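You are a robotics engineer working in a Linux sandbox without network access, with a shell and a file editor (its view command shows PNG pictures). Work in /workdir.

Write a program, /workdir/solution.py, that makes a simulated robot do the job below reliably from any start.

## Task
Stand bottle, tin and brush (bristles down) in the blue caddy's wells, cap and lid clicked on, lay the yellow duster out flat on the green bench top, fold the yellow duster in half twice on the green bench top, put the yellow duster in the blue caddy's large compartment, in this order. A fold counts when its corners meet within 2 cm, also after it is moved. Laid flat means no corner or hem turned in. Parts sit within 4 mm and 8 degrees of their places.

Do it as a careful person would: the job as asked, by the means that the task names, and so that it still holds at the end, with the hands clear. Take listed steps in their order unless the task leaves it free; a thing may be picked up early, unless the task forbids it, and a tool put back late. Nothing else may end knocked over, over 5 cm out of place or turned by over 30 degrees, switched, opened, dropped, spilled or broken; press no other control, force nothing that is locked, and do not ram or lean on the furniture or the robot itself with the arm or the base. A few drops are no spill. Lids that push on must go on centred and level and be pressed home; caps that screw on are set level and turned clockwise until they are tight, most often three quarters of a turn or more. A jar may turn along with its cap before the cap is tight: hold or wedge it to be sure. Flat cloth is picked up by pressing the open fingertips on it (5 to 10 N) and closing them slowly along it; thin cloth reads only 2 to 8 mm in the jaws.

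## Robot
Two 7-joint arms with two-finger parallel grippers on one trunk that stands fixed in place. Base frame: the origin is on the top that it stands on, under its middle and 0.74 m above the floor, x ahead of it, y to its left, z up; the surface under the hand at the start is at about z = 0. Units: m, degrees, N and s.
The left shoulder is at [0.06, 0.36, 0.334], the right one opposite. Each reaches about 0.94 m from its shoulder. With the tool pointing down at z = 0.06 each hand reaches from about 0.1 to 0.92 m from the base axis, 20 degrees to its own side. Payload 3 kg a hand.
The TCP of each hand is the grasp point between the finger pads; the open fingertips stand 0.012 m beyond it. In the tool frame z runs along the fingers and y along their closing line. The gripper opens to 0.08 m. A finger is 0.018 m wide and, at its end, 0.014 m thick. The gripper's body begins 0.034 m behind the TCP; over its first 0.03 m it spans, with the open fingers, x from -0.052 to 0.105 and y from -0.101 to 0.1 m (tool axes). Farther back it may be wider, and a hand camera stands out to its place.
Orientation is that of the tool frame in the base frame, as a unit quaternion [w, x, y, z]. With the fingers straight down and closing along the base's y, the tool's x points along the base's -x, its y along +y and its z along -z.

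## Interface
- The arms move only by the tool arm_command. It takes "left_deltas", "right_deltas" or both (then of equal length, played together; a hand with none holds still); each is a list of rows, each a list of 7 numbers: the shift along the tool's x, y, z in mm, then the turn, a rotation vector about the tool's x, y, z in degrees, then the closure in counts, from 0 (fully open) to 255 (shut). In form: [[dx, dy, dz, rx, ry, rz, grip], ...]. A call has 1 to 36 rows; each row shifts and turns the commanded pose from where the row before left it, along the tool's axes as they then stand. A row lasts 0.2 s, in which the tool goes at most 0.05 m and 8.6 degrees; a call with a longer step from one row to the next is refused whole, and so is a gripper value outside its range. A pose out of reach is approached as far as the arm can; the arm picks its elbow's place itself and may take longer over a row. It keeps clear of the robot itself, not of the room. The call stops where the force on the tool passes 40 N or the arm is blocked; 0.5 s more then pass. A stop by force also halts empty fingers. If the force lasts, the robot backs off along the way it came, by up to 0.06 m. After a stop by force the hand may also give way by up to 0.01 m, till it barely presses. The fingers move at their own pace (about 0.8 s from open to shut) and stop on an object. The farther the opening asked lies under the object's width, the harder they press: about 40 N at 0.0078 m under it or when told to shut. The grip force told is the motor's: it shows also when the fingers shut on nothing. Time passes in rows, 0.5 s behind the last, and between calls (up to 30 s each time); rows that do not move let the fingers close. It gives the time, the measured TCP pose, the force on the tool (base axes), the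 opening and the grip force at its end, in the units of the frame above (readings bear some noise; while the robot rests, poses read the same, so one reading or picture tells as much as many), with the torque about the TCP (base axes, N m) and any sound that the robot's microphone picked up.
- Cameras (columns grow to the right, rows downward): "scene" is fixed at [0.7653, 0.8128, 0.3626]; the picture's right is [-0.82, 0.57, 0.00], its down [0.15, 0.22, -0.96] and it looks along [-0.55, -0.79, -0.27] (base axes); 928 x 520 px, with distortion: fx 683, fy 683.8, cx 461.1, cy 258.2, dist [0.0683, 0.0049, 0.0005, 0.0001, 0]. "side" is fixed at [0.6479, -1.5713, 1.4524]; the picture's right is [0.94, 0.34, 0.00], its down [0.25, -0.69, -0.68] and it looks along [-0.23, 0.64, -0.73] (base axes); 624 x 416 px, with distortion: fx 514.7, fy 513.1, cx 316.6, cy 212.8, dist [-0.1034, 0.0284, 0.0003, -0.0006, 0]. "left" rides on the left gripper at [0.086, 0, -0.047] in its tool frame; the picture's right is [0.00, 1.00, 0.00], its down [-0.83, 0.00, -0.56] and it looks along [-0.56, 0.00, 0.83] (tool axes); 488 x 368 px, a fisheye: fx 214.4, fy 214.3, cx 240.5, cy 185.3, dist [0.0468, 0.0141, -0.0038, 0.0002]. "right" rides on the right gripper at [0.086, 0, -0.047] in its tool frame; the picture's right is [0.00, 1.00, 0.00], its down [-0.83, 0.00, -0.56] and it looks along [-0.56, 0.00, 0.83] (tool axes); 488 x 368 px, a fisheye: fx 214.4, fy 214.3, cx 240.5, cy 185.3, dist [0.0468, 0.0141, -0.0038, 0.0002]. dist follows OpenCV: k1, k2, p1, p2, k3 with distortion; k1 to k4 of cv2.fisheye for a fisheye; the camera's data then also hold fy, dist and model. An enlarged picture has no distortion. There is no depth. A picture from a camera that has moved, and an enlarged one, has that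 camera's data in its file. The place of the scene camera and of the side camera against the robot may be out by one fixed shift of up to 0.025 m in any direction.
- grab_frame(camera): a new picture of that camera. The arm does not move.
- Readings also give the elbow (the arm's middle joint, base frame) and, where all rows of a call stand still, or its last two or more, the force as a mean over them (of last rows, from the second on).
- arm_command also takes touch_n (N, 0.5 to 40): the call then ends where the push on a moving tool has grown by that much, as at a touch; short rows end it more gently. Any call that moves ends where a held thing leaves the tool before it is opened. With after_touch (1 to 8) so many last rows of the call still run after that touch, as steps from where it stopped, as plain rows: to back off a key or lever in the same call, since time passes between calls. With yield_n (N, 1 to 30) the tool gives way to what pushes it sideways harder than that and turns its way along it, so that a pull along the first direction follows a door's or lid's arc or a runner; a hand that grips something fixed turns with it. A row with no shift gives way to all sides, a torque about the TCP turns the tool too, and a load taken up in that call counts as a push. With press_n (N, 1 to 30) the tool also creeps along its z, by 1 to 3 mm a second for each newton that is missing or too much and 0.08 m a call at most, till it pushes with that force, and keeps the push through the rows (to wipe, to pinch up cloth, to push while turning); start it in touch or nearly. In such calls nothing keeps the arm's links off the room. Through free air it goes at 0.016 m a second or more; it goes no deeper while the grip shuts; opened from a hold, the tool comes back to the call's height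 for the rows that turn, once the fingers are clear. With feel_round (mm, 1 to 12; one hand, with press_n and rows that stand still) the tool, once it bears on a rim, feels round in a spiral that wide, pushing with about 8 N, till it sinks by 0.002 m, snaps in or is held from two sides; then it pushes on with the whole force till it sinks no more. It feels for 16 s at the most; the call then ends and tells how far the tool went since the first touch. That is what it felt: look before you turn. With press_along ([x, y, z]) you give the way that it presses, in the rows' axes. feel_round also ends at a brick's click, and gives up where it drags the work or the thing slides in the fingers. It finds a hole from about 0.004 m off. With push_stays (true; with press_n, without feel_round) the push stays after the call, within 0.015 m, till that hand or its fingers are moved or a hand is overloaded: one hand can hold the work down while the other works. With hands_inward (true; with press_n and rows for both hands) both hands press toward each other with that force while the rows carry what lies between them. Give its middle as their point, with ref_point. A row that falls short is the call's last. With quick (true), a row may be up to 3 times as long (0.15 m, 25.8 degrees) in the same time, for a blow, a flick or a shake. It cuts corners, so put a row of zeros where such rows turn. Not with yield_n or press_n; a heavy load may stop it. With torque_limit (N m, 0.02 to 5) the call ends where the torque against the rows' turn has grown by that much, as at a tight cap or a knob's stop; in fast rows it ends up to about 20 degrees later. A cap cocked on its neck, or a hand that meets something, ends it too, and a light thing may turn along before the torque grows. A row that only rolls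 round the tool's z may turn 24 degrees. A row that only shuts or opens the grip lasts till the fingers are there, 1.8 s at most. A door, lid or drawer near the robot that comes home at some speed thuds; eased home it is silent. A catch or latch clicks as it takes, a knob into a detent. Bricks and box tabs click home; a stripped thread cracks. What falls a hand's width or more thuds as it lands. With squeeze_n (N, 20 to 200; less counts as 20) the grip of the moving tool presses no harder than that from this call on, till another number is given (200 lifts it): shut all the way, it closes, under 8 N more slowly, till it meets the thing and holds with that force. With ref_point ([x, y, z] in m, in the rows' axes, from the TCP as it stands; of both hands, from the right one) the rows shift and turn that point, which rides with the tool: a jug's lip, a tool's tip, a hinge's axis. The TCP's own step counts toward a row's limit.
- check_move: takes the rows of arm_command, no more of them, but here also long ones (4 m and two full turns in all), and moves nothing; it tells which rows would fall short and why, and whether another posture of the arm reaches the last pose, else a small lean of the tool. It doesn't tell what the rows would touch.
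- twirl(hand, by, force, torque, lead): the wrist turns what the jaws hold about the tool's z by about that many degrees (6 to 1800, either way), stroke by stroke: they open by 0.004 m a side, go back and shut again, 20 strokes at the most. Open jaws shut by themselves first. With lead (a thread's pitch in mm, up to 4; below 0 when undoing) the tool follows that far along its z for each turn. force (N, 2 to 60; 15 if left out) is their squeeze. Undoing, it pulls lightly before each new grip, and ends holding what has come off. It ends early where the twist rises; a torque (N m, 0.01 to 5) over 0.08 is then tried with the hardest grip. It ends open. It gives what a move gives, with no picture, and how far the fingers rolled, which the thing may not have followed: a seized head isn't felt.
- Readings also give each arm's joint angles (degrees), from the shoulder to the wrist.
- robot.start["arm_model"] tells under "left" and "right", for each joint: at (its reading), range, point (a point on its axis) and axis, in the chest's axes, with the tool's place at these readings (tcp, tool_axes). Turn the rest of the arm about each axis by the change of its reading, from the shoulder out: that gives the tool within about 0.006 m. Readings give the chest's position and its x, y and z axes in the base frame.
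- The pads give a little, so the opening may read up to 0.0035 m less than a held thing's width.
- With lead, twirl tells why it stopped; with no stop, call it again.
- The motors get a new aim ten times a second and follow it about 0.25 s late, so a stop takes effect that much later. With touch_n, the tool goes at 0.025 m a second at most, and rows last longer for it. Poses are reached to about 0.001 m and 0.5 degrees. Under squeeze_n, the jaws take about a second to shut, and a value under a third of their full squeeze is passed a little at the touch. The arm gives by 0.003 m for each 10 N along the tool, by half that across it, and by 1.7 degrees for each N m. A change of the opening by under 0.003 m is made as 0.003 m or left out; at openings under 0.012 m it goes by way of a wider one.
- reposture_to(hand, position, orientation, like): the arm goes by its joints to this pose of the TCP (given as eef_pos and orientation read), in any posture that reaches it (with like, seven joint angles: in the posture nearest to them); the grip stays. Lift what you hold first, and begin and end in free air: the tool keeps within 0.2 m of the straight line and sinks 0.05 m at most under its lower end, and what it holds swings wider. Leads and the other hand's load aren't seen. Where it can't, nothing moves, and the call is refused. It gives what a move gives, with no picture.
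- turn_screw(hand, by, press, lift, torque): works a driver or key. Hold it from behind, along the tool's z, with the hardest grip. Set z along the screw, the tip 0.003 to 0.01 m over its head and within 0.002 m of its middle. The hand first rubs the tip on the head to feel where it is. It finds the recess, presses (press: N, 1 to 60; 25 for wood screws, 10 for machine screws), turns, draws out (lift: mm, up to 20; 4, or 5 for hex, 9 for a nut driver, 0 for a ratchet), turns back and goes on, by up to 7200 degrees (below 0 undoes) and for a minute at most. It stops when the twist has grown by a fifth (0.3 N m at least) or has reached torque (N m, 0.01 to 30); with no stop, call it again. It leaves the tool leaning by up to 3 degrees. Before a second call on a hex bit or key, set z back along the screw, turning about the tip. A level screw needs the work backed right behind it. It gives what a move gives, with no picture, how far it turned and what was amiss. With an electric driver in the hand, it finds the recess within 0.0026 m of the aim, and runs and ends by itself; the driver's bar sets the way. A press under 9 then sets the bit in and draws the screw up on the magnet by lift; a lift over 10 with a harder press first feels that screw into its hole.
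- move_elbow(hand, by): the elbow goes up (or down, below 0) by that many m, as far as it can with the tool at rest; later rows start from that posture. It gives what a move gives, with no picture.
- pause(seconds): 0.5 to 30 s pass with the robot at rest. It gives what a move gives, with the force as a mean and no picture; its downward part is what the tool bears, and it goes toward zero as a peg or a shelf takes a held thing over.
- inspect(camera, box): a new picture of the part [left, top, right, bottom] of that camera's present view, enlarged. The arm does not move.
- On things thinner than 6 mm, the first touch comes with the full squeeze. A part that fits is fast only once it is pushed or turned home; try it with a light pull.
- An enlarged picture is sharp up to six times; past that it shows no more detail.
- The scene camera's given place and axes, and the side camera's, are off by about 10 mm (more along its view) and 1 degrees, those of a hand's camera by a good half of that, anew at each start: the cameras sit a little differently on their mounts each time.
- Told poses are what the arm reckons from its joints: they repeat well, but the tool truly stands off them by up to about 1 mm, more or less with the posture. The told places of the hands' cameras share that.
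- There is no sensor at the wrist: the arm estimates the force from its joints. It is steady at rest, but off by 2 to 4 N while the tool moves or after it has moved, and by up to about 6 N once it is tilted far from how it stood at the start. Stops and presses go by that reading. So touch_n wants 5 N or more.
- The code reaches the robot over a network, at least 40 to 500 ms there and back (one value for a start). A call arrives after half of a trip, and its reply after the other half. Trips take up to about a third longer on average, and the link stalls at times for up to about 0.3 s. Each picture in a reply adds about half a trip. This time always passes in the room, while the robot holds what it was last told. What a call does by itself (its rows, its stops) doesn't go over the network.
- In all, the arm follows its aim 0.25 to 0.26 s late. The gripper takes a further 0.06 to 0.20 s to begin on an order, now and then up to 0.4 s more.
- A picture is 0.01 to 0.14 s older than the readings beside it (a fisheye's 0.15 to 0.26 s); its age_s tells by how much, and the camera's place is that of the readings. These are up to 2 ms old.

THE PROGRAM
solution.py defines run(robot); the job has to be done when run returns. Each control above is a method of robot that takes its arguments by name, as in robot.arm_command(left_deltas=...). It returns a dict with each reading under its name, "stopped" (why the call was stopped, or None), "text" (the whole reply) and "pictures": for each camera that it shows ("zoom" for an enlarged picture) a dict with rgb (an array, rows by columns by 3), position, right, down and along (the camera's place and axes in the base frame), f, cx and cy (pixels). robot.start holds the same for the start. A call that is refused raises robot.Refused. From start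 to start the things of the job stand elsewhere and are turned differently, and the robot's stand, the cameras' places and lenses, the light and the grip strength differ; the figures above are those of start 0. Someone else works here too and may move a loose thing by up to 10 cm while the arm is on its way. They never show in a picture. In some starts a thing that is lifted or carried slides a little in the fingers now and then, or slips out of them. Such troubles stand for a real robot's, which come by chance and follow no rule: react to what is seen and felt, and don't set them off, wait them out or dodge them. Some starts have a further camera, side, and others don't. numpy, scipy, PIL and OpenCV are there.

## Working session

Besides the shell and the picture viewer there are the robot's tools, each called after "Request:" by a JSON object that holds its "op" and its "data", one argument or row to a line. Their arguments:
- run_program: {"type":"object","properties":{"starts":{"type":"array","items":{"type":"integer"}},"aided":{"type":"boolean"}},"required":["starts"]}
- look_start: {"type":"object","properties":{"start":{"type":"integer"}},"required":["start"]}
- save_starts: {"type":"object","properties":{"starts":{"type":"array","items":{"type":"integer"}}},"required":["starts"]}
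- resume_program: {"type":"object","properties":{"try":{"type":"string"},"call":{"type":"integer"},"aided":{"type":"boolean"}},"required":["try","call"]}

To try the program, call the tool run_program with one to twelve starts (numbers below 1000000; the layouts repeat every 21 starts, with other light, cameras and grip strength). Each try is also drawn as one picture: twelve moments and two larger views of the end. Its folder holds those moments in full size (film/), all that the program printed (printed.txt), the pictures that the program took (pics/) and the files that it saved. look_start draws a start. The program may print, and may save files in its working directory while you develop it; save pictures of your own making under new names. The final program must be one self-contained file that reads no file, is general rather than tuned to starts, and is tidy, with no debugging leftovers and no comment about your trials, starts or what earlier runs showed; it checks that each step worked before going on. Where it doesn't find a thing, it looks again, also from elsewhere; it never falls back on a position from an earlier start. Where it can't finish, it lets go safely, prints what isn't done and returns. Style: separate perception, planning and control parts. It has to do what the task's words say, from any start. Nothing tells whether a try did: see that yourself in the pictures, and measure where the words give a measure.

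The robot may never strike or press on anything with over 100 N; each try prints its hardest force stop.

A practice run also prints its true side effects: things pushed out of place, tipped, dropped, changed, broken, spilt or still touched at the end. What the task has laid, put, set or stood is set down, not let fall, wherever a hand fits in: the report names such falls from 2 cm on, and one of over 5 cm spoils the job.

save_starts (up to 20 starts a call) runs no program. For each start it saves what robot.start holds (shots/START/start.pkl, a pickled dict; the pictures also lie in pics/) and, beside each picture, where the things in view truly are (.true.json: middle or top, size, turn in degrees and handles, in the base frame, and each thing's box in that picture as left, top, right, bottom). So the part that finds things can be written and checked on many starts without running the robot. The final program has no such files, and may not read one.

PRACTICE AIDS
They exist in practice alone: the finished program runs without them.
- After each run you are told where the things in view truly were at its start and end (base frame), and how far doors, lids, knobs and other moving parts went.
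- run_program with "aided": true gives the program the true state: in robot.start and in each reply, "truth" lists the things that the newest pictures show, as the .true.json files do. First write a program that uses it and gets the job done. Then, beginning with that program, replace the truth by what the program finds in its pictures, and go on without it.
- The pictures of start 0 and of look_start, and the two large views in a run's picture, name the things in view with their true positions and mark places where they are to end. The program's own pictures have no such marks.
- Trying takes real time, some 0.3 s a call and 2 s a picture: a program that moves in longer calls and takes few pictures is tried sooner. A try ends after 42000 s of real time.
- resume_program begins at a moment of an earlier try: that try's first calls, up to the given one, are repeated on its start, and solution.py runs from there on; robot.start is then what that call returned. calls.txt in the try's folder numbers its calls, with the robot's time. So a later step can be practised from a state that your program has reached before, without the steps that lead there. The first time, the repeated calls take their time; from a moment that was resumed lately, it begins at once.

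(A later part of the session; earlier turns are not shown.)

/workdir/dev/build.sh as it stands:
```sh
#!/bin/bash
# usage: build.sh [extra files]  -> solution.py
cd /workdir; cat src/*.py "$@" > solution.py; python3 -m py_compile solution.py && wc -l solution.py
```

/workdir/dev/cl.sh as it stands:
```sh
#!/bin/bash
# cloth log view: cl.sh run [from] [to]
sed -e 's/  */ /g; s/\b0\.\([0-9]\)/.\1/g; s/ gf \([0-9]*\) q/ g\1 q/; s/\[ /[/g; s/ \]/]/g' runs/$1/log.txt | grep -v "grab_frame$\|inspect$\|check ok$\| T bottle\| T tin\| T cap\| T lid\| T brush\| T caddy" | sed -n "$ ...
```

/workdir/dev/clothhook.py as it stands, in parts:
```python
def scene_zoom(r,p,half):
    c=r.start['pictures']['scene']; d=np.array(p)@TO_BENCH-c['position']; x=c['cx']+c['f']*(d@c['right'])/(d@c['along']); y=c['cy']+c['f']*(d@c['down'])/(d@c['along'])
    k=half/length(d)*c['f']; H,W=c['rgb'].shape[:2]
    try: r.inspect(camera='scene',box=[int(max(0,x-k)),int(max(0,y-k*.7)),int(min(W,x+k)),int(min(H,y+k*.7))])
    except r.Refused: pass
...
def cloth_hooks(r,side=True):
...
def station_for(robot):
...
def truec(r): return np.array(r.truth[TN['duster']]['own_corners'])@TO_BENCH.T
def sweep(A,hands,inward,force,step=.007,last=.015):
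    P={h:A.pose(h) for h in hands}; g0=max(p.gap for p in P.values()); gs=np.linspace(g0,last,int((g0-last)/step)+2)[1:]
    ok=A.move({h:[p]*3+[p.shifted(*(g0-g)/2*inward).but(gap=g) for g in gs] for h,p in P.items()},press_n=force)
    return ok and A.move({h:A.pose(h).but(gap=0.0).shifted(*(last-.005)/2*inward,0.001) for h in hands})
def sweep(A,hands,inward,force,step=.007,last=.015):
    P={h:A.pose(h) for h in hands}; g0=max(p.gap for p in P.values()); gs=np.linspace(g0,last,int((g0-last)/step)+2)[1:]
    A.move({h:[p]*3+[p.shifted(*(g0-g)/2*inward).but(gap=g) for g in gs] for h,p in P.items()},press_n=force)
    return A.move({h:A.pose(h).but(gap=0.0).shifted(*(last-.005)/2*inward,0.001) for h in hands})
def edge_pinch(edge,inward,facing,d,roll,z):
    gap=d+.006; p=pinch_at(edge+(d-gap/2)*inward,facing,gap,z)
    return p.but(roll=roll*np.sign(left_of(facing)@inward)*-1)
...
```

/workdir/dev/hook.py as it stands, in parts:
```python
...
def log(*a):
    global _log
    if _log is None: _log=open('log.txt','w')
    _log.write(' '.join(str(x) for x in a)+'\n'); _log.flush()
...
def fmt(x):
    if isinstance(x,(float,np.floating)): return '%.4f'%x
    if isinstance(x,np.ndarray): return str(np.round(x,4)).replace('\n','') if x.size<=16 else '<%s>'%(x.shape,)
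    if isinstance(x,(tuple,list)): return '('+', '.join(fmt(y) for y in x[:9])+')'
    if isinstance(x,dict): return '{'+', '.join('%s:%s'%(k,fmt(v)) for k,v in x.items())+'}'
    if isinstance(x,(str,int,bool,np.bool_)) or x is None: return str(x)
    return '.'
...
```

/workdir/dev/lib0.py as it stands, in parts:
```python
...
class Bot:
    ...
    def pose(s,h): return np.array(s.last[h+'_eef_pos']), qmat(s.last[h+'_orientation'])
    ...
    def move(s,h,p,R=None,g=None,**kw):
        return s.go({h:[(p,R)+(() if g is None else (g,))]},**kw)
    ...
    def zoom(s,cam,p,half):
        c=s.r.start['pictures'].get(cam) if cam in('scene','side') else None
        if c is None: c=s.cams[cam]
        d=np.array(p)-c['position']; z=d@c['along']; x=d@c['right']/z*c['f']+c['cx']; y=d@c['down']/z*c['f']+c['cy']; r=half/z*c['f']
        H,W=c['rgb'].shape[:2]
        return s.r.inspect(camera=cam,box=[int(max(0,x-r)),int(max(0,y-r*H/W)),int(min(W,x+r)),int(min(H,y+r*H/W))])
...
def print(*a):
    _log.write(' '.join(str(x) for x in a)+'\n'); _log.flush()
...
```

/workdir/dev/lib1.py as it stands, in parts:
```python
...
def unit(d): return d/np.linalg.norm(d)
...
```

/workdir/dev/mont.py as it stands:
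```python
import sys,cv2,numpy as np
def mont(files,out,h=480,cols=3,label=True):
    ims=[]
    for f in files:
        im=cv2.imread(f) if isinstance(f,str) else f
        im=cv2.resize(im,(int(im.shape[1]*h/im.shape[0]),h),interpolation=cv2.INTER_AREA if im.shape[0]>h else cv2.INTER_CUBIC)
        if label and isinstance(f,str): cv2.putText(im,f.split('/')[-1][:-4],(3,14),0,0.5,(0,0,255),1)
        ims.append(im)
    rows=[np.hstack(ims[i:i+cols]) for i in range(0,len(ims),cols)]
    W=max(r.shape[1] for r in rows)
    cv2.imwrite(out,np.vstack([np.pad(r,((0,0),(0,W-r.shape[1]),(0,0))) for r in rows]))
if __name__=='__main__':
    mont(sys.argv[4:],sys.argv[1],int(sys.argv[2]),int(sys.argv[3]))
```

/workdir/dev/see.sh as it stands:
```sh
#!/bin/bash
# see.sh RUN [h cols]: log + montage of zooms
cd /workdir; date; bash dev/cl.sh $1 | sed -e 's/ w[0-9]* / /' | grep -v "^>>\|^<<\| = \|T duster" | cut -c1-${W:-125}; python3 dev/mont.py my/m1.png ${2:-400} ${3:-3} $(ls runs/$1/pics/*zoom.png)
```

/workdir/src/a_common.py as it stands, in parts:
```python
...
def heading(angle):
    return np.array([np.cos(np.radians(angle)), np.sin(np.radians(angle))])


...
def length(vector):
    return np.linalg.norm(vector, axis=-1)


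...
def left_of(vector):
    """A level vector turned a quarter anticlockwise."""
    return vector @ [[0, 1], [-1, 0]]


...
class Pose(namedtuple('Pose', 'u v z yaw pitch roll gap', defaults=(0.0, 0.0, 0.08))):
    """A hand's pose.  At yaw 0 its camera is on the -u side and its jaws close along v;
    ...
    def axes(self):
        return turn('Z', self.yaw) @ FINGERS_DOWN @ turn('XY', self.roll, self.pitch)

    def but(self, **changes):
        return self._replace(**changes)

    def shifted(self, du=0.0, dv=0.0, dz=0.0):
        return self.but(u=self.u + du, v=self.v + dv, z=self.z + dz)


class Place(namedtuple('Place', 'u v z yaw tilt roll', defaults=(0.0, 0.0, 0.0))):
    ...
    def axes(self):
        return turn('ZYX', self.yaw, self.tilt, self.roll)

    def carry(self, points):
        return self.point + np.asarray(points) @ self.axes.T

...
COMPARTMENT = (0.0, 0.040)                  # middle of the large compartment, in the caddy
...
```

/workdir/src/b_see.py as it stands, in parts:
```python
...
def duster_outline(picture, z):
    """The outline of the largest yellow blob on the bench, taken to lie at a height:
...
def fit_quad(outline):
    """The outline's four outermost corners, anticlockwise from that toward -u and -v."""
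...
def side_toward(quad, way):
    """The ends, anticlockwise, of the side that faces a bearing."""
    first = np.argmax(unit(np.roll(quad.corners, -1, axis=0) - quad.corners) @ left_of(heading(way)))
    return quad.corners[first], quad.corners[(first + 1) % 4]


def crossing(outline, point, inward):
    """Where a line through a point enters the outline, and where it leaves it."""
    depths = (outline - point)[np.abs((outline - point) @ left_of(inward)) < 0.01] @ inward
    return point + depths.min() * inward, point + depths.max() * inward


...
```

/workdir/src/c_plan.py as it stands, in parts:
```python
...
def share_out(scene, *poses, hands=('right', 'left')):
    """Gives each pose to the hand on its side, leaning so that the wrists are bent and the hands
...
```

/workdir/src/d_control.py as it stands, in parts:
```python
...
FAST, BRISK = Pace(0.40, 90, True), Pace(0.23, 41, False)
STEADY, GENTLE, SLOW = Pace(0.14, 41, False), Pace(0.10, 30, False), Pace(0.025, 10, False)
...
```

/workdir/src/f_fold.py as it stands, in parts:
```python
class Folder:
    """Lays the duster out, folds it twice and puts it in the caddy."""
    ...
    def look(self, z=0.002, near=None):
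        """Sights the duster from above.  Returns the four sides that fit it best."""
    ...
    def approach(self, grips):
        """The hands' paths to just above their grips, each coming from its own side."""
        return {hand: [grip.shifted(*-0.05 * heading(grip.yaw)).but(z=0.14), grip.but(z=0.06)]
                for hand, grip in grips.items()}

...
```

View /workdir/my/m1.png

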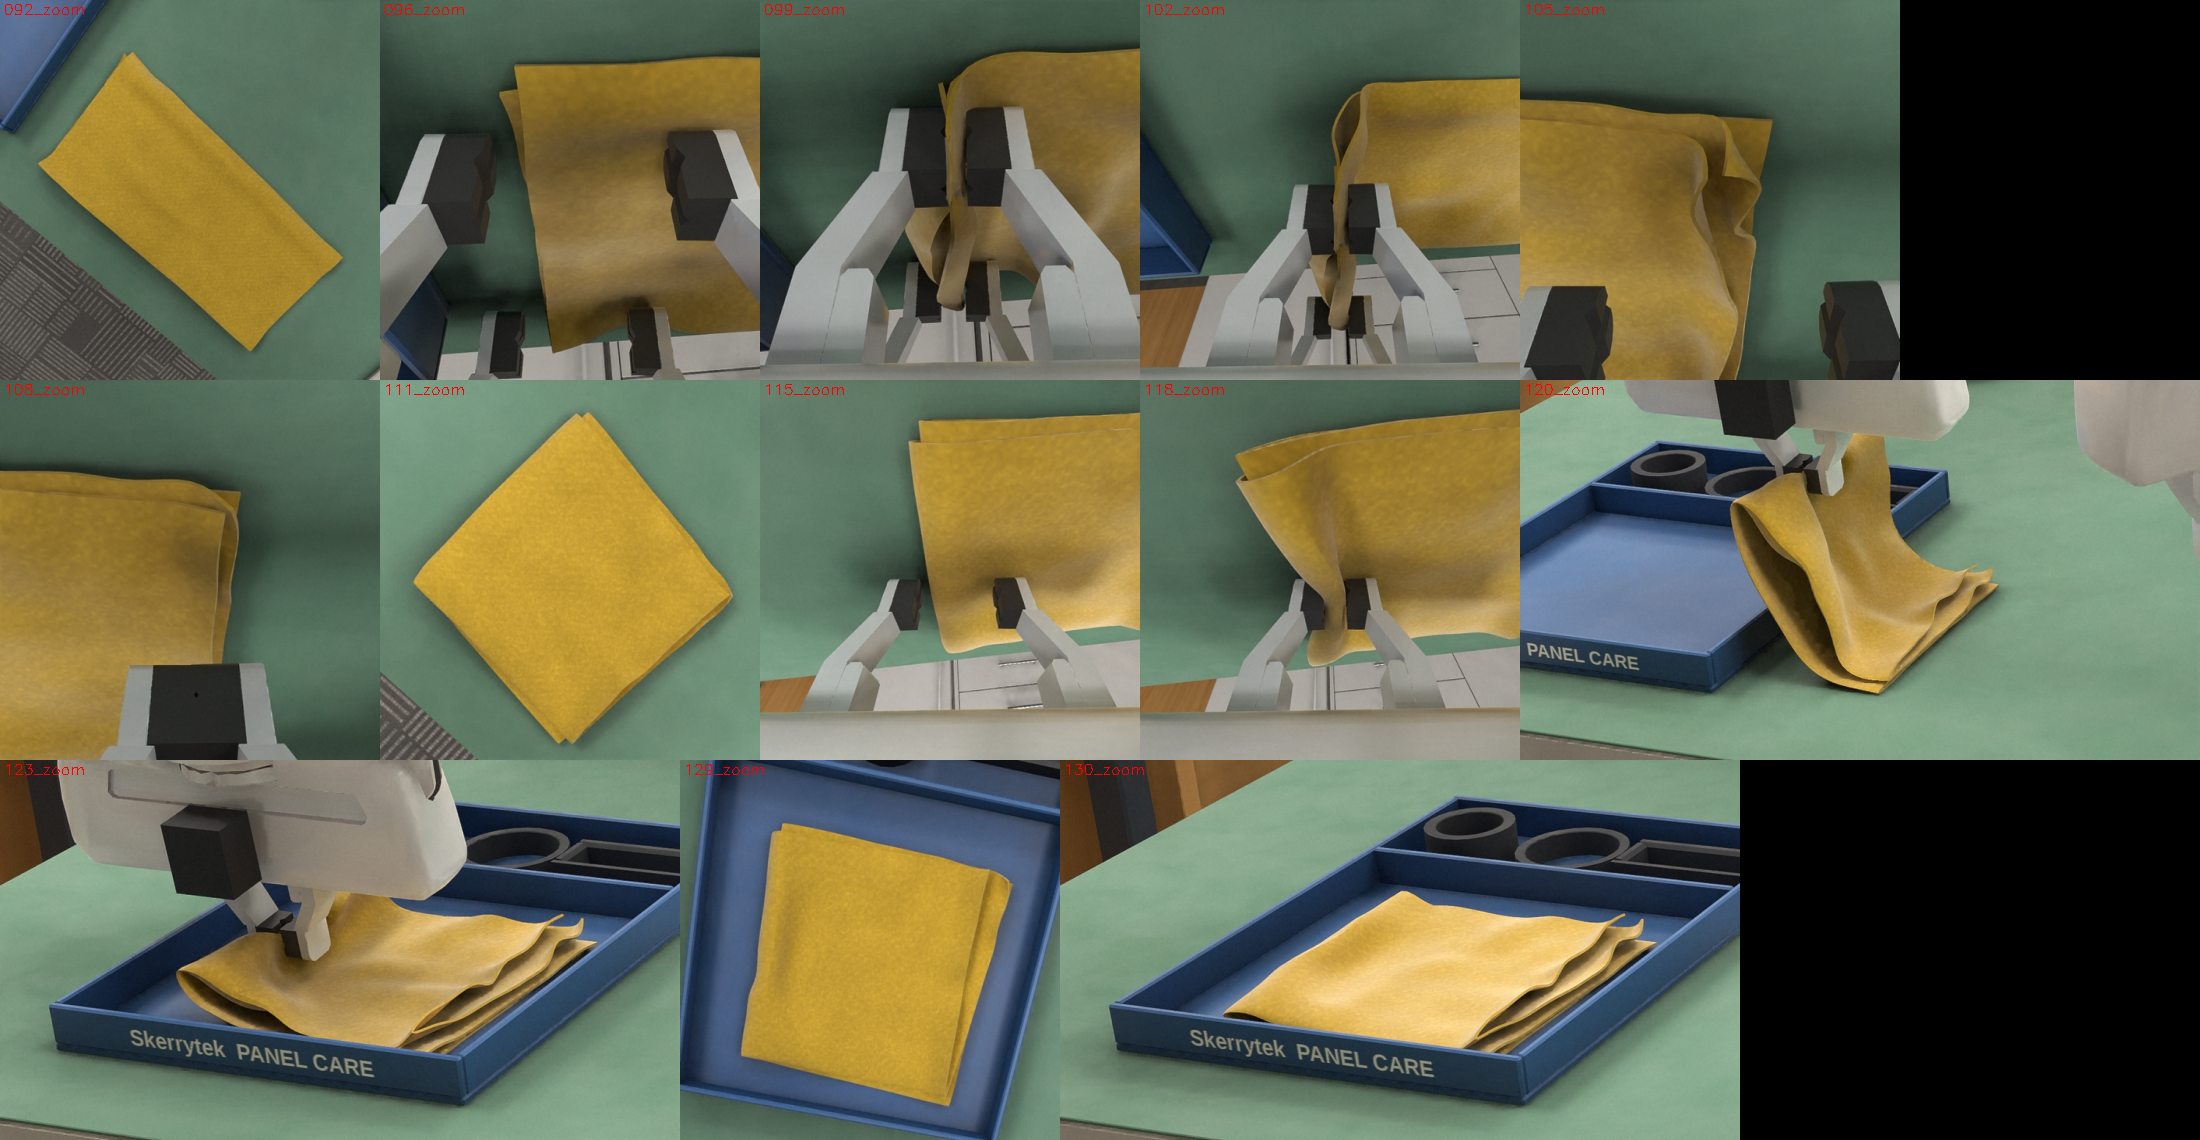

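```bash
cd /workdir; for r in 032 045; do echo $r; grep -A1 -E "#(9|10|11|12|13) t.* r " runs/${r}_start8/log.txt | cut -c1-170 | grep -v "^--"; done; grep -B1 -A12 '"yellow duster"' shots/8/pics/*right.true.json 2>/dev/null | head -40; ls shots/8 shots/8/pics | head -20
```

```text
032
  #9 t124.7 w414 r [0.4521 0.292  0.0142] [180.    0.2   0.3] F [2. 2. 4.] gap 0.0025 gf 28 q [  28   32    0  129    0   18 -107]
      T duster [[0.478, 0.421, 0.001], [0.473, 0.163, 0.001], [0.176, 0.163, 0.001], [0.181, 0.421, 0.001]] open 0.87 0.018
  #10 t128.7 w498 r [0.4478 0.1951 0.1734] [-179.9   -0.1  -25.1] F [-2.  1. -2.] gap 0.0025 gf 28 q [  27    8    1  132   -8   65 -103]
      T duster [[0.471, 0.187, 0.028], [0.467, 0.182, 0.035], [0.17, 0.177, 0.035], [0.175, 0.176, 0.033]] open 0.11 0.175
  #12 t133.5 w610 r [0.4472 0.3846 0.0261] [179.9   0.3 -25.1] F [-1. -0. -0.] gap 0.0025 gf 28 q [ 32  50   1  86  -7  68 -99]
      T duster [[0.47, 0.254, 0.003], [0.467, 0.247, 0.001], [0.17, 0.248, 0.005], [0.173, 0.252, 0.004]] open 0.48 0.027
045
  #9 t125.0 w119 r [0.448  0.1956 0.1729] [179.9   0.3 -25.3] F [-3.  2. -2.] gap 0.0028 gf 8 q [  24    8    3  131   -9   65 -102]
      T duster [[0.477, 0.182, 0.029], [0.465, 0.187, 0.045], [0.169, 0.177, 0.05], [0.181, 0.167, 0.019]] open 0.12 0.175
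  #10 t129.1 w149 r [0.4471 0.3849 0.027 ] [-179.4   -0.2  -25. ] F [-2. -0. -1.] gap 0.0028 gf 7 q [ 30  50   3  86  -9  68 -98]
      T duster [[0.474, 0.247, 0.003], [0.465, 0.262, 0.004], [0.168, 0.264, 0.002], [0.177, 0.241, 0.012]] open 0.5 0.029
  #11 t131.3 w159 r [0.4473 0.4042 0.0686] [-179.5   -0.   -25. ] F [-2.  1. -3.] gap 0.0339 gf 0 q [ 30  49   4  81  -8  74 -98]
      T duster [[0.475, 0.247, 0.002], [0.467, 0.263, 0.004], [0.17, 0.266, 0.002], [0.179, 0.243, 0.012]] open 0.53 0.016
  #12 t134.4 w164 r [0.2755 0.3582 0.3254] [132.3  20.   -0.1] F [ 1.  1. -2.] gap 0.0795 gf 0 q [ 47  14   5  99 -13  84 -32]
  #13 grab_frame
{"time_s": 0.0, "things": [{"name": "spray bottle", "centre": [0.05, 0.149, 0.051], "size": [0.034, 0.034, 0.086], "yaw": 134.0, "tilt": 0, "foot_top_z": [0.008, 0.094]}, {"name": "polish tin", "centre": [0.136, 0.182, 0.025], "size": [0.048, 0.048, 0.034], "yaw": 134.0, "tilt": 0, "foot_top_z": [0.008, 0.042]}, {"name": "grille brush", "centre": [0.241, 0.283, 0.025], "size": [0.07, 0.022, 0.034], "yaw": 134.0, "tilt": 0, "foot_top_z": [0.008, 0.042]}, {"name": "teal cap", "centre": [0.106, 0.105, 0.02], "size": [0.026, 0.026, 0.023], "yaw": 134.0, "tilt": 0, "foot_top_z": [0.008, 0.031]}, {"name": "red lid", "centre": [0.194, 0.238, 0.014], "size": [0.05, 0.05, 0.013], "yaw": 134.0, "tilt": 0, "foot_top_z": [0.008, 0.021]}, {"name": "yellow duster", "centre": [0.354, -0.015, 0.019], "corners": [[0.46, -0.025, 0.001], [0.408, 0.069, 0.016], [0.282, 0.056, 0.015], [0.332, -0.123, 0.001]], "top_z": 0.068, "own_corners": [[0.332, -0.123, 0.001], [0.287, -0.022, 0.001], [0.302, -0.011, 0.013], [0.46, -0.025, 0.001]], "lies_open": 0.25, "box": [296, -73, 484, 104]}, {"name": "green bench top", "top": [0.247, -0.177, 0.0], "size": [1.19,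 0.79], "yaw": 135.0}, {"name": "blue caddy's large compartment", "top": [0.636, -0.24, 0.004], "size": [0.208, 0.198], "yaw": 135.0}, {"name": "blue caddy", "centre": [0.608, -0.269, 0.013], "size": [0.22, 0.29, 0.026], "yaw": 135.0, "tilt": 0, "foot_top_z": [0.0, 0.026], "box": [101, 41, 319, 244]}, {"name": "care kit board", "centre": [0.157, 0.203, 0.004], "size": [0.14, 0.29, 0.008], "yaw": 134.0, "tilt": 0, "foot_top_z": [0.0, 0.008]}, {"name": "side rail", "centre": [0.476, -0.167, -0.172], "size": [0.254, 0.014, 0.03], "yaw": -45.0, "tilt": 0, "foot_top_z": [-0.187, -0.157]}]}
shots/8:
pics
start.pkl

shots/8/pics:
000_left.json
000_left.png
000_left.true.json
000_right.json
000_right.png
000_right.true.json
000_scene.json
000_scene.png
000_scene.true.json
000_side.json
000_side.png
000_side.true.json
```

```bash
cd /workdir; cat >> dev/clothhook.py <<'EOF'
def rel(r,tag=''):
    C=truec(r); d=C-C.mean(axis=0); D=length(C[:,None]-C[None])
    log('   REL',tag,(1000*d).T.round().astype(int).tolist(),'at',C.mean(axis=0).round(3),'max3',round(1000*D.max()),'max2',round(1000*length(C[:,None,:2]-C[None,:,:2]).max()))
def hang_lay(f,r,d,prof,lean,dv=0.0):
    A=f.arms; cad=f.scene.caddy; w=heading(cad.yaw); end=cad.carry([COMPARTMENT[0]+.078-d+.005,COMPARTMENT[1]+.005+dv,0])[:2]
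    p=A.pose('right'); Q=lambda s,z,l=lean: Pose(*(end-s*w),z,cad.yaw+90,5,-l,0.0)
    A.move({'right':[p.shifted(-.01).but(z=.05),p.shifted(-.05).but(z=.12,roll=-lean*.4),p.shifted(-.04).but(z=prof[0][1],roll=-lean),Q(*prof[0])]},STEADY,rest=2); scene_zoom(r,A.pose('right').point-[0,0,.08],.14); rel(r,'hang')
    A.move({'right':[Q(*x) for x in prof[1:]]},GENTLE); scene_zoom(r,[.62,.28,.02],.14); rel(r,'in')
    p=A.pose('right'); A.move({'right':[p.but(gap=.03),p.but(gap=.03).shifted(*-.05*p.axes[:,2])]},GENTLE); rel(r,'free')
    scene_zoom(r,[.62,.28,.02],.14)
EOF
cat > dev/x53.py <<'EOF'
def run(robot):
    try:
        r,st=station_for(robot); cloth_hooks(r,False); f=Folder(st); A=f.arms
        A.aim['right']=A.pose('right').but(yaw=90); rel(r)
        hang_lay(f,r,.032,((.16,.20),(.14,.16),(.10,.12),(.02,.055),(0,.04)),25)
        q=f.look(.012,np.array([.62,.28]))
    except Exception: log(traceback.format_exc()); print('crash')
EOF
bash dev/build.sh dev/hook.py dev/clothhook.py dev/x53.py; sed -n 84,92p runs/052_start8/calls.txt
```

```text
1569 solution.py
84 172.9 s grab_frame
85 173.8 s inspect
86 176.7 s arm_command
87 178.1 s arm_command
88 178.8 s inspect
89 181.5 s arm_command
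90 183.3 s arm_command
91 183.9 s inspect
92 187.4 s arm_command
```

Request:
{"op": "resume_program", "data": {
  "try": "052_start8",
  "call": 90,
  "aided": true
}}

```text
start 8: the program ran to its end; ended at 203 s after 10 calls; force stops 0; side effects: none; picture: runs/053_start8/film.png
truly, at the start (base frame, m): spray bottle middle [0.05, 0.149, 0.051], turned 134.0 degrees; polish tin middle [0.136, 0.182, 0.025], turned 134.0 degrees; grille brush middle [0.241, 0.283, 0.025], turned 134.0 degrees; teal cap middle [0.106, 0.105, 0.02], turned 134.0 degrees; red lid middle [0.194, 0.238, 0.014], turned 134.0 degrees; yellow duster middle [0.354, -0.015, 0.019], its own corners [[0.332, -0.123, 0.001], [0.287, -0.022, 0.001], [0.302, -0.011, 0.013], [0.46, -0.025, 0.001]], 25% lying open; green bench top top [0.247, -0.177, 0.0], turned 135.0 degrees; blue caddy's large compartment top [0.636, -0.24, 0.004], turned 135.0 degrees; blue caddy middle [0.608, -0.269, 0.013], turned 135.0 degrees; care kit board middle [0.157, 0.203, 0.004], turned 134.0 degrees; side rail middle [0.476, -0.167, -0.172], turned -45.0 degrees
truly, at the end (base frame, m): spray bottle middle [0.05, 0.149, 0.051], turned 134.0 degrees; polish tin middle [0.136, 0.182, 0.025], turned 134.0 degrees; grille brush middle [0.241, 0.283, 0.025], turned 134.0 degrees; teal cap middle [0.106, 0.105, 0.02], turned 134.0 degrees; red lid middle [0.194, 0.238, 0.014], turned 134.0 degrees; yellow duster middle [0.635, -0.236, 0.01], its own corners [[0.548, -0.222, 0.016], [0.536, -0.23, 0.019], [0.529, -0.235, 0.005], [0.546, -0.252, 0.005]], 26% lying open; green bench top top [0.247, -0.177, 0.0], turned 135.0 degrees; blue caddy's large compartment top [0.636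, -0.24, 0.004], turned 135.0 degrees; blue caddy middle [0.608, -0.269, 0.013], turned 135.0 degrees; care kit board middle [0.157, 0.203, 0.004], turned 134.0 degrees
truly, parts that move: brown postal box left front ear turns from 90 (shut) to 0 (open) degrees: -0 at the start, -0 to -0 on the way, -0 at the end; brown postal box inner wall turns from 90 (shut) to 0 (open) degrees: 0 at the start, 0 to 0 on the way, 0 at the end; brown postal box wall top turns from 90 (shut) to 0 (open) degrees: -0 at the start, -0 to -0 on the way, -0 at the end
```

```bash
cd /workdir; bash dev/see.sh $(ls runs | tail -1) 380 4
```

```text
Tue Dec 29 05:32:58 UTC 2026
 REL [[2, 0, -3, 1], [-1, -1, 0, 3], [6, 6, -4, -6]] at [.166 .252 .008] max3 13 max2 6
 #1 t188.4 r [.5101 .2841 .197] [89.9 5. -24.9] F [-1. 0. -1.] gap .0036 g8 q [30 18 -15 114 25 68 -45]
 REL hang [[-21, -16, 5, 32], [12, -8, -9, 5], [8, 4, -4, -6]] at [.495 .223 .054] max3 55 max2 53
 #3 t193.2 r [.6701 .286 .0392] [90.5 5. -25.] F [-0. -0. 0.] gap .0036 g8 q [16 49 -14 88 28 68 -58]
 REL in [[-4, -6, -7, 16], [17, -1, -8, -8], [6, 7, -6, -6]] at [.548 .216 .011] max3 34 max2 32
 #5 t196.3 r [.6916 .2903 .0847] [90.4 5.1 -24.9] F [-2. 2. -2.] gap .0297 g0 q [15 47 -16 84 27 74 -58]
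 REL free [[-3, -6, -7, 17], [15, 1, -8, -8], [5, 8, -6, -6]] at [.548 .216 .011] max3 32 max2 30
 #7 t199.5 l [.1004 .5402 .2197] [-35. -.2 0.] F [-0. 0. -0.] gap .0798 g0 q [-116 29 121 153 -33 48 -48]
 #7 t199.5 r [.6083 .3447 .3264] [101.7 19.9 -.3] F [-1. 0. -2.] gap .0801 g0 q [37 29 -23 80 -2 89 -41]
 #8 t201.0 swing r [.6077 .3432 .3265] [101.7 19.9 -.2] F [1. 0. -0.] gap .0801 g0 q [31 27 -14 80 -6 88 -39]
 PAIRS 01:14/15 02:23/26 03:30/32 12:9/16 13:24/28 23:24/24 open .26
 QUAD [[.542, .211], [.694, .218], [.687, .356], [.545, .354]] sides [152. 138. 142. 143.] dent 7 skew 3
```

View /workdir/my/m1.png

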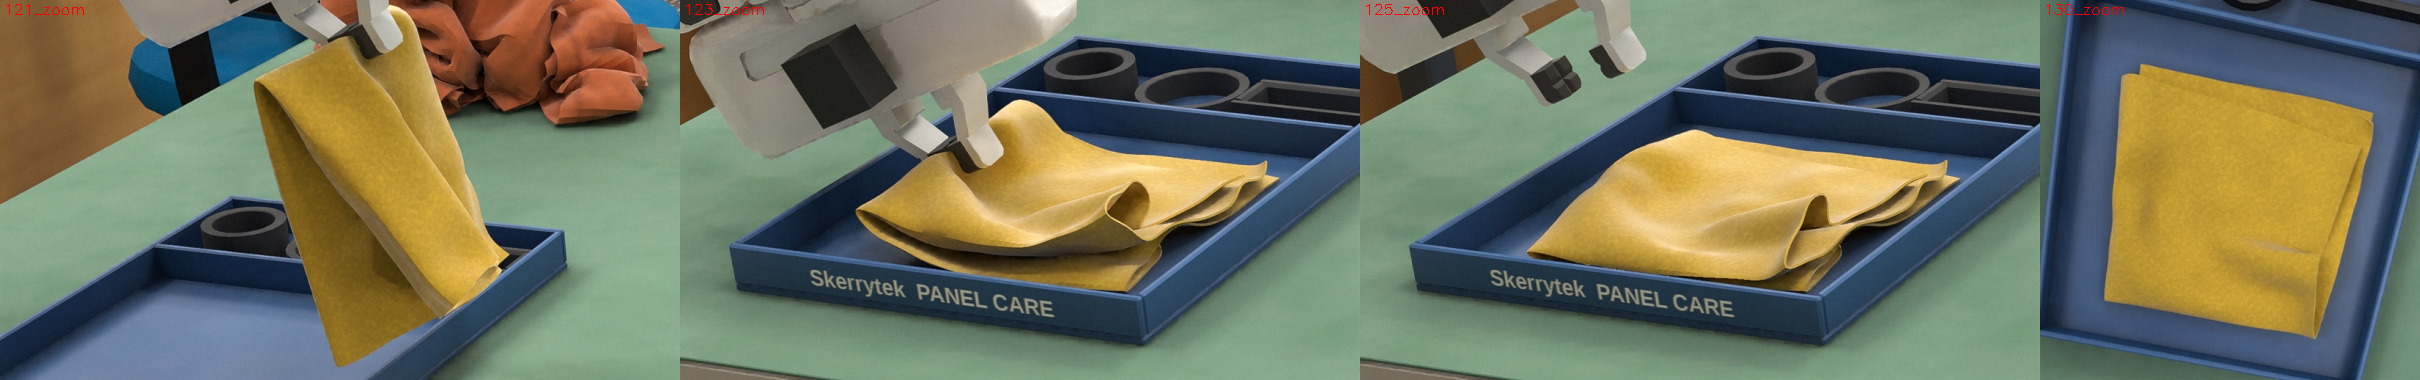

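```bash
cd /workdir; cat >> dev/clothhook.py <<'EOF'
def nose_grip(f,r,hem=None,d=.032,roll=3,force=8,way=0):
    A=f.arms; f.outline=duster_outline(f.eye.zoom(np.append(truec(r)[:,:2].mean(axis=0)+(.07,.07),.009),.125),.009); q=fit_quad(f.outline)
    a,b=side_toward(q,way); inw=left_of(unit(b-a)); nose=crossing(f.outline,(a+b)/2 if hem is None else a+hem*unit(b-a),inw)[0]
    g=share_out(f.scene,edge_pinch(nose,inw,unit(b-a),d,roll,.009)); log(fmt(g))
    A.move(f.approach(g),FAST,rest=1); A.move(g,GENTLE)
    sweep(A,['right'],inw,force); f.eye.zoom(A.pose('right').point,.08); rel(r,'shut'); return (nose-(a+b)/2)@unit(b-a)
def drag_in(f,r,d,dv=0.0,top=.075,lean=25,prof=None):
    A=f.arms; cad=f.scene.caddy; w=heading(cad.yaw); end=cad.carry([COMPARTMENT[0]+.078-d+.005,COMPARTMENT[1]+.005+dv,0])[:2]
    p=A.pose('right'); Q=lambda s,z,l=lean: Pose(*(end-s*w),z,cad.yaw+90,5,-l,0.0)
    A.move({'right':[p.shifted(.004).but(z=.03),Q(.28,.05),Q(.215,top)]},GENTLE); scene_zoom(r,[.42,.28,.03],.14); rel(r,'mid')
    A.move({'right':[Q(.12,top),Q(.04,.05),Q(0,.036 if lean else .026)]},GENTLE); rel(r,'in')
    p=A.pose('right'); A.move({'right':[p.but(gap=.03),p.but(gap=.03).shifted(*-.05*p.axes[:,2])]},GENTLE); rel(r,'free')
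    scene_zoom(r,[.62,.28,.02],.14)
EOF
cat > dev/x54.py <<'EOF'
def run(robot):
    try:
        r,st=station_for(robot); cloth_hooks(r,False); f=Folder(st); A=f.arms
        A.aim['right']=A.pose('right').but(yaw=90); rel(r)
        drag_in(f,r,.032)
    except Exception: log(traceback.format_exc()); print('crash')
EOF
cat > dev/x55.py <<'EOF'
def run(robot):
    try:
        r,st=station_for(robot); cloth_hooks(r,False); f=Folder(st); A=f.arms; rel(r)
        dv=nose_grip(f,r,.042); drag_in(f,r,.032,dv*.6)
        q=f.look(.012,np.array([.62,.28]))
    except Exception: log(traceback.format_exc()); print('crash')
EOF
bash dev/build.sh dev/hook.py dev/clothhook.py dev/x54.py
```

```text
1581 solution.py
```

Request:
{"op": "resume_program", "data": {
  "try": "052_start8",
  "call": 90,
  "aided": true
}}

```text
start 8: the program ran to its end; ended at 194 s after 5 calls; force stops 0; side effects: none; picture: runs/054_start8/film.png
truly, at the start (base frame, m): spray bottle middle [0.05, 0.149, 0.051], turned 134.0 degrees; polish tin middle [0.136, 0.182, 0.025], turned 134.0 degrees; grille brush middle [0.241, 0.283, 0.025], turned 134.0 degrees; teal cap middle [0.106, 0.105, 0.02], turned 134.0 degrees; red lid middle [0.194, 0.238, 0.014], turned 134.0 degrees; yellow duster middle [0.354, -0.015, 0.019], its own corners [[0.332, -0.123, 0.001], [0.287, -0.022, 0.001], [0.302, -0.011, 0.013], [0.46, -0.025, 0.001]], 25% lying open; green bench top top [0.247, -0.177, 0.0], turned 135.0 degrees; blue caddy's large compartment top [0.636, -0.24, 0.004], turned 135.0 degrees; blue caddy middle [0.608, -0.269, 0.013], turned 135.0 degrees; care kit board middle [0.157, 0.203, 0.004], turned 134.0 degrees; side rail middle [0.476, -0.167, -0.172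], turned -45.0 degrees
truly, at the end (base frame, m): spray bottle middle [0.05, 0.149, 0.051], turned 134.0 degrees; polish tin middle [0.136, 0.182, 0.025], turned 134.0 degrees; grille brush middle [0.241, 0.283, 0.025], turned 134.0 degrees; teal cap middle [0.106, 0.105, 0.02], turned 134.0 degrees; red lid middle [0.194, 0.238, 0.014], turned 134.0 degrees; yellow duster middle [0.636, -0.233, 0.008], its own corners [[0.545, -0.238, 0.019], [0.539, -0.228, 0.02], [0.534, -0.225, 0.007], [0.537, -0.227, 0.006]], 27% lying open; green bench top top [0.247, -0.177, 0.0], turned 135.0 degrees; blue caddy's large compartment top [0.636, -0.24, 0.004], turned 135.0 degrees; blue caddy middle [0.608, -0.269, 0.013], turned 135.0 degrees; side rail middle [0.476, -0.167, -0.172], turned -45.0 degrees; care kit board middle [0.157, 0.203, 0.004], turned 134.0 degrees; panel kit board middle [0.405, -0.238, -0.186], turned 135.0 degrees; cover nut middle [0.481, -0.286, -0.3], turned 135.0 degrees
truly, parts that move: brown postal box left front ear turns from 90 (shut) to 0 (open) degrees: -0 at the start, -0 to -0 on the way, -0 at the end
```

```bash
cd /workdir; bash dev/build.sh dev/hook.py dev/clothhook.py dev/x55.py
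```

```text
1581 solution.py
```

Request:
{"op": "resume_program", "data": {
  "try": "052_start8",
  "call": 85,
  "aided": true
}}

```text
start 8: the program ran to its end; ended at 201 s after 14 calls; force stops 0; side effects: none; picture: runs/055_start8/film.png
truly, at the start (base frame, m): spray bottle middle [0.05, 0.149, 0.051], turned 134.0 degrees; polish tin middle [0.136, 0.182, 0.025], turned 134.0 degrees; grille brush middle [0.241, 0.283, 0.025], turned 134.0 degrees; teal cap middle [0.106, 0.105, 0.02], turned 134.0 degrees; red lid middle [0.194, 0.238, 0.014], turned 134.0 degrees; yellow duster middle [0.354, -0.015, 0.019], its own corners [[0.332, -0.123, 0.001], [0.287, -0.022, 0.001], [0.302, -0.011, 0.013], [0.46, -0.025, 0.001]], 25% lying open; green bench top top [0.247, -0.177, 0.0], turned 135.0 degrees; blue caddy's large compartment top [0.636, -0.24, 0.004], turned 135.0 degrees; blue caddy middle [0.608, -0.269, 0.013], turned 135.0 degrees; care kit board middle [0.157, 0.203, 0.004], turned 134.0 degrees; side rail middle [0.476, -0.167, -0.172], turned -45.0 degrees
truly, at the end (base frame, m): spray bottle middle [0.05, 0.149, 0.051], turned 134.0 degrees; polish tin middle [0.136, 0.182, 0.025], turned 134.0 degrees; grille brush middle [0.241, 0.283, 0.025], turned 134.0 degrees; teal cap middle [0.106, 0.105, 0.02], turned 134.0 degrees; red lid middle [0.194, 0.238, 0.014], turned 134.0 degrees; yellow duster middle [0.629, -0.228, 0.008], its own corners [[0.539, -0.251, 0.014], [0.532, -0.238, 0.019], [0.528, -0.235, 0.007], [0.53, -0.235, 0.005]], 27% lying open; green bench top top [0.247, -0.177, 0.0], turned 135.0 degrees; blue caddy's large compartment top [0.636, -0.24, 0.004], turned 135.0 degrees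; blue caddy middle [0.608, -0.269, 0.013], turned 135.0 degrees; care kit board middle [0.157, 0.203, 0.004], turned 134.0 degrees
truly, parts that move: brown postal box left front ear turns from 90 (shut) to 0 (open) degrees: -0 at the start, -0 to -0 on the way, -0 at the end; brown postal box inner wall turns from 90 (shut) to 0 (open) degrees: 0 at the start, 0 to 0 on the way, 0 at the end; brown postal box wall top turns from 90 (shut) to 0 (open) degrees: -0 at the start, -0 to -0 on the way, -0 at the end
```

```bash
cd /workdir; bash dev/see.sh 054_start8; bash dev/see.sh 055_start8;  python3 dev/mont.py my/m1.png 380 4 runs/054_start8/pics/*zoom.png runs/055_start8/pics/*zoom.png
```

```text
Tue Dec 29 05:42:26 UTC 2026
 REL [[2, 0, -3, 1], [-1, -1, 0, 3], [6, 6, -4, -6]] at [.166 .252 .008] max3 13 max2 6
 #1 t186.6 r [.4554 .2839 .0717] [90. 5.2 -25.1] F [-1. 2. 0.] gap .0036 g8 q [21 28 1 121 27 50 -45]
 REL mid [[9, -1, -6, -2], [1, -1, -1, 1], [8, 6, -7, -8]] at [.354 .215 .008] max3 21 max2 15
 #3 t191.2 r [.6703 .2859 .0363] [90.2 4.8 -24.9] F [-0. 1. 0.] gap .0036 g8 q [9 48 -6 89 22 65 -55]
 REL in [[10, 0, -7, -3], [-2, 2, 0, 0], [6, 7, -5, -7]] at [.543 .219 .013] max3 20 max2 17
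 #4 t193.5 r [.6914 .2905 .0818] [90.2 4.7 -25.2] F [-1. 2. -2.] gap .0297 g0 q [8 46 -6 85 20 72 -54]
 REL free [[10, -1, -7, -3], [-2, 1, 0, 1], [6, 7, -6, -7]] at [.543 .219 .013] max3 21 max2 17
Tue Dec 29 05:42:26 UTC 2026
 REL [[2, 0, -3, 1], [-1, -2, 0, 3], [6, 6, -4, -6]] at [.166 .253 .008] max3 13 max2 5
{right:(.3026, .2832, .0210, 85.2991, 0, -3.0000, .0380)}
 #2 t177.5 r [.303 .2835 .06] [85.1 .1 -3.] F [1. -1. -0.] gap .0378 g0 q [55 22 -9 137 18 22 -10]
 #3 t179.2 r [.3024 .2838 .0215] [85.2 .1 -3.] F [-0. 0. 0.] gap .0378 g0 q [53 28 -6 135 20 17 -12]
 #4 t182.2 r [.291 .2859 .0148] [85.3 -.6 -3.1] F [2. 0. 8.] gap .0137 g3 q [53 30 -5 135 21 16 -12]
 #5 t184.1 r [.2857 .2856 .0152] [85.6 -.2 -2.9] F [2. 1. 7.] gap .0036 g7 q [54 30 -6 135 20 16 -11]
 REL shut [[9, -2, -5, -1], [-5, -1, 2, 4], [2, 7, -3, -5]] at [.158 .257 .006] max3 17 max2 16
 #7 t188.1 r [.4559 .2652 .072] [89.8 5.2 -25.] F [0. 2. -0.] gap .0036 g7 q [20 26 1 124 27 49 -46]
 REL mid [[11, -2, -7, -3], [-3, -1, 0, 4], [4, 7, -4, -6]] at [.355 .207 .007] max3 20 max2 18
 #9 t192.8 r [.6695 .266 .035] [89.8 5.1 -25.1] F [-1. 2. -0.] gap .0036 g7 q [8 46 -6 93 22 64 -56]
 REL in [[13, -1, -6, -5], [-3, 2, -1, 2], [3, 8, -5, -7]] at [.546 .207 .012] max3 21 max2 19
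 #10 t195.1 r [.6918 .2705 .0812] [89.8 5.2 -24.9] F [-0. 1. -0.] gap .0297 g0 q [7 44 -7 89 20 70 -55]
 REL free [[13, -1, -6, -5], [-3, 1, 0, 2], [3, 8, -4, -6]] at [.546 .207 .011] max3 21 max2 19
 #12 t198.5 l [.1006 .5401 .2201] [-35. -.1 -.1] F [-1. 1. 1.] gap .0798 g0 q [-117 29 121 153 -33 48 -48]
 #12 t198.5 r [.6074 .3422 .3256] [101.9 19.6 -0.] F [-0. 2. -2.] gap .0801 g0 q [26 26 -8 81 -8 88 -37]
 PAIRS 01:15/16 02:19/21 03:18/20 12:5/13 13:4/14 23:2/3 open .27
 QUAD [[.541, .209], [.685, .223], [.67, .365], [.527, .354]] sides [144. 142. 143. 146.] dent 6 skew -2
```

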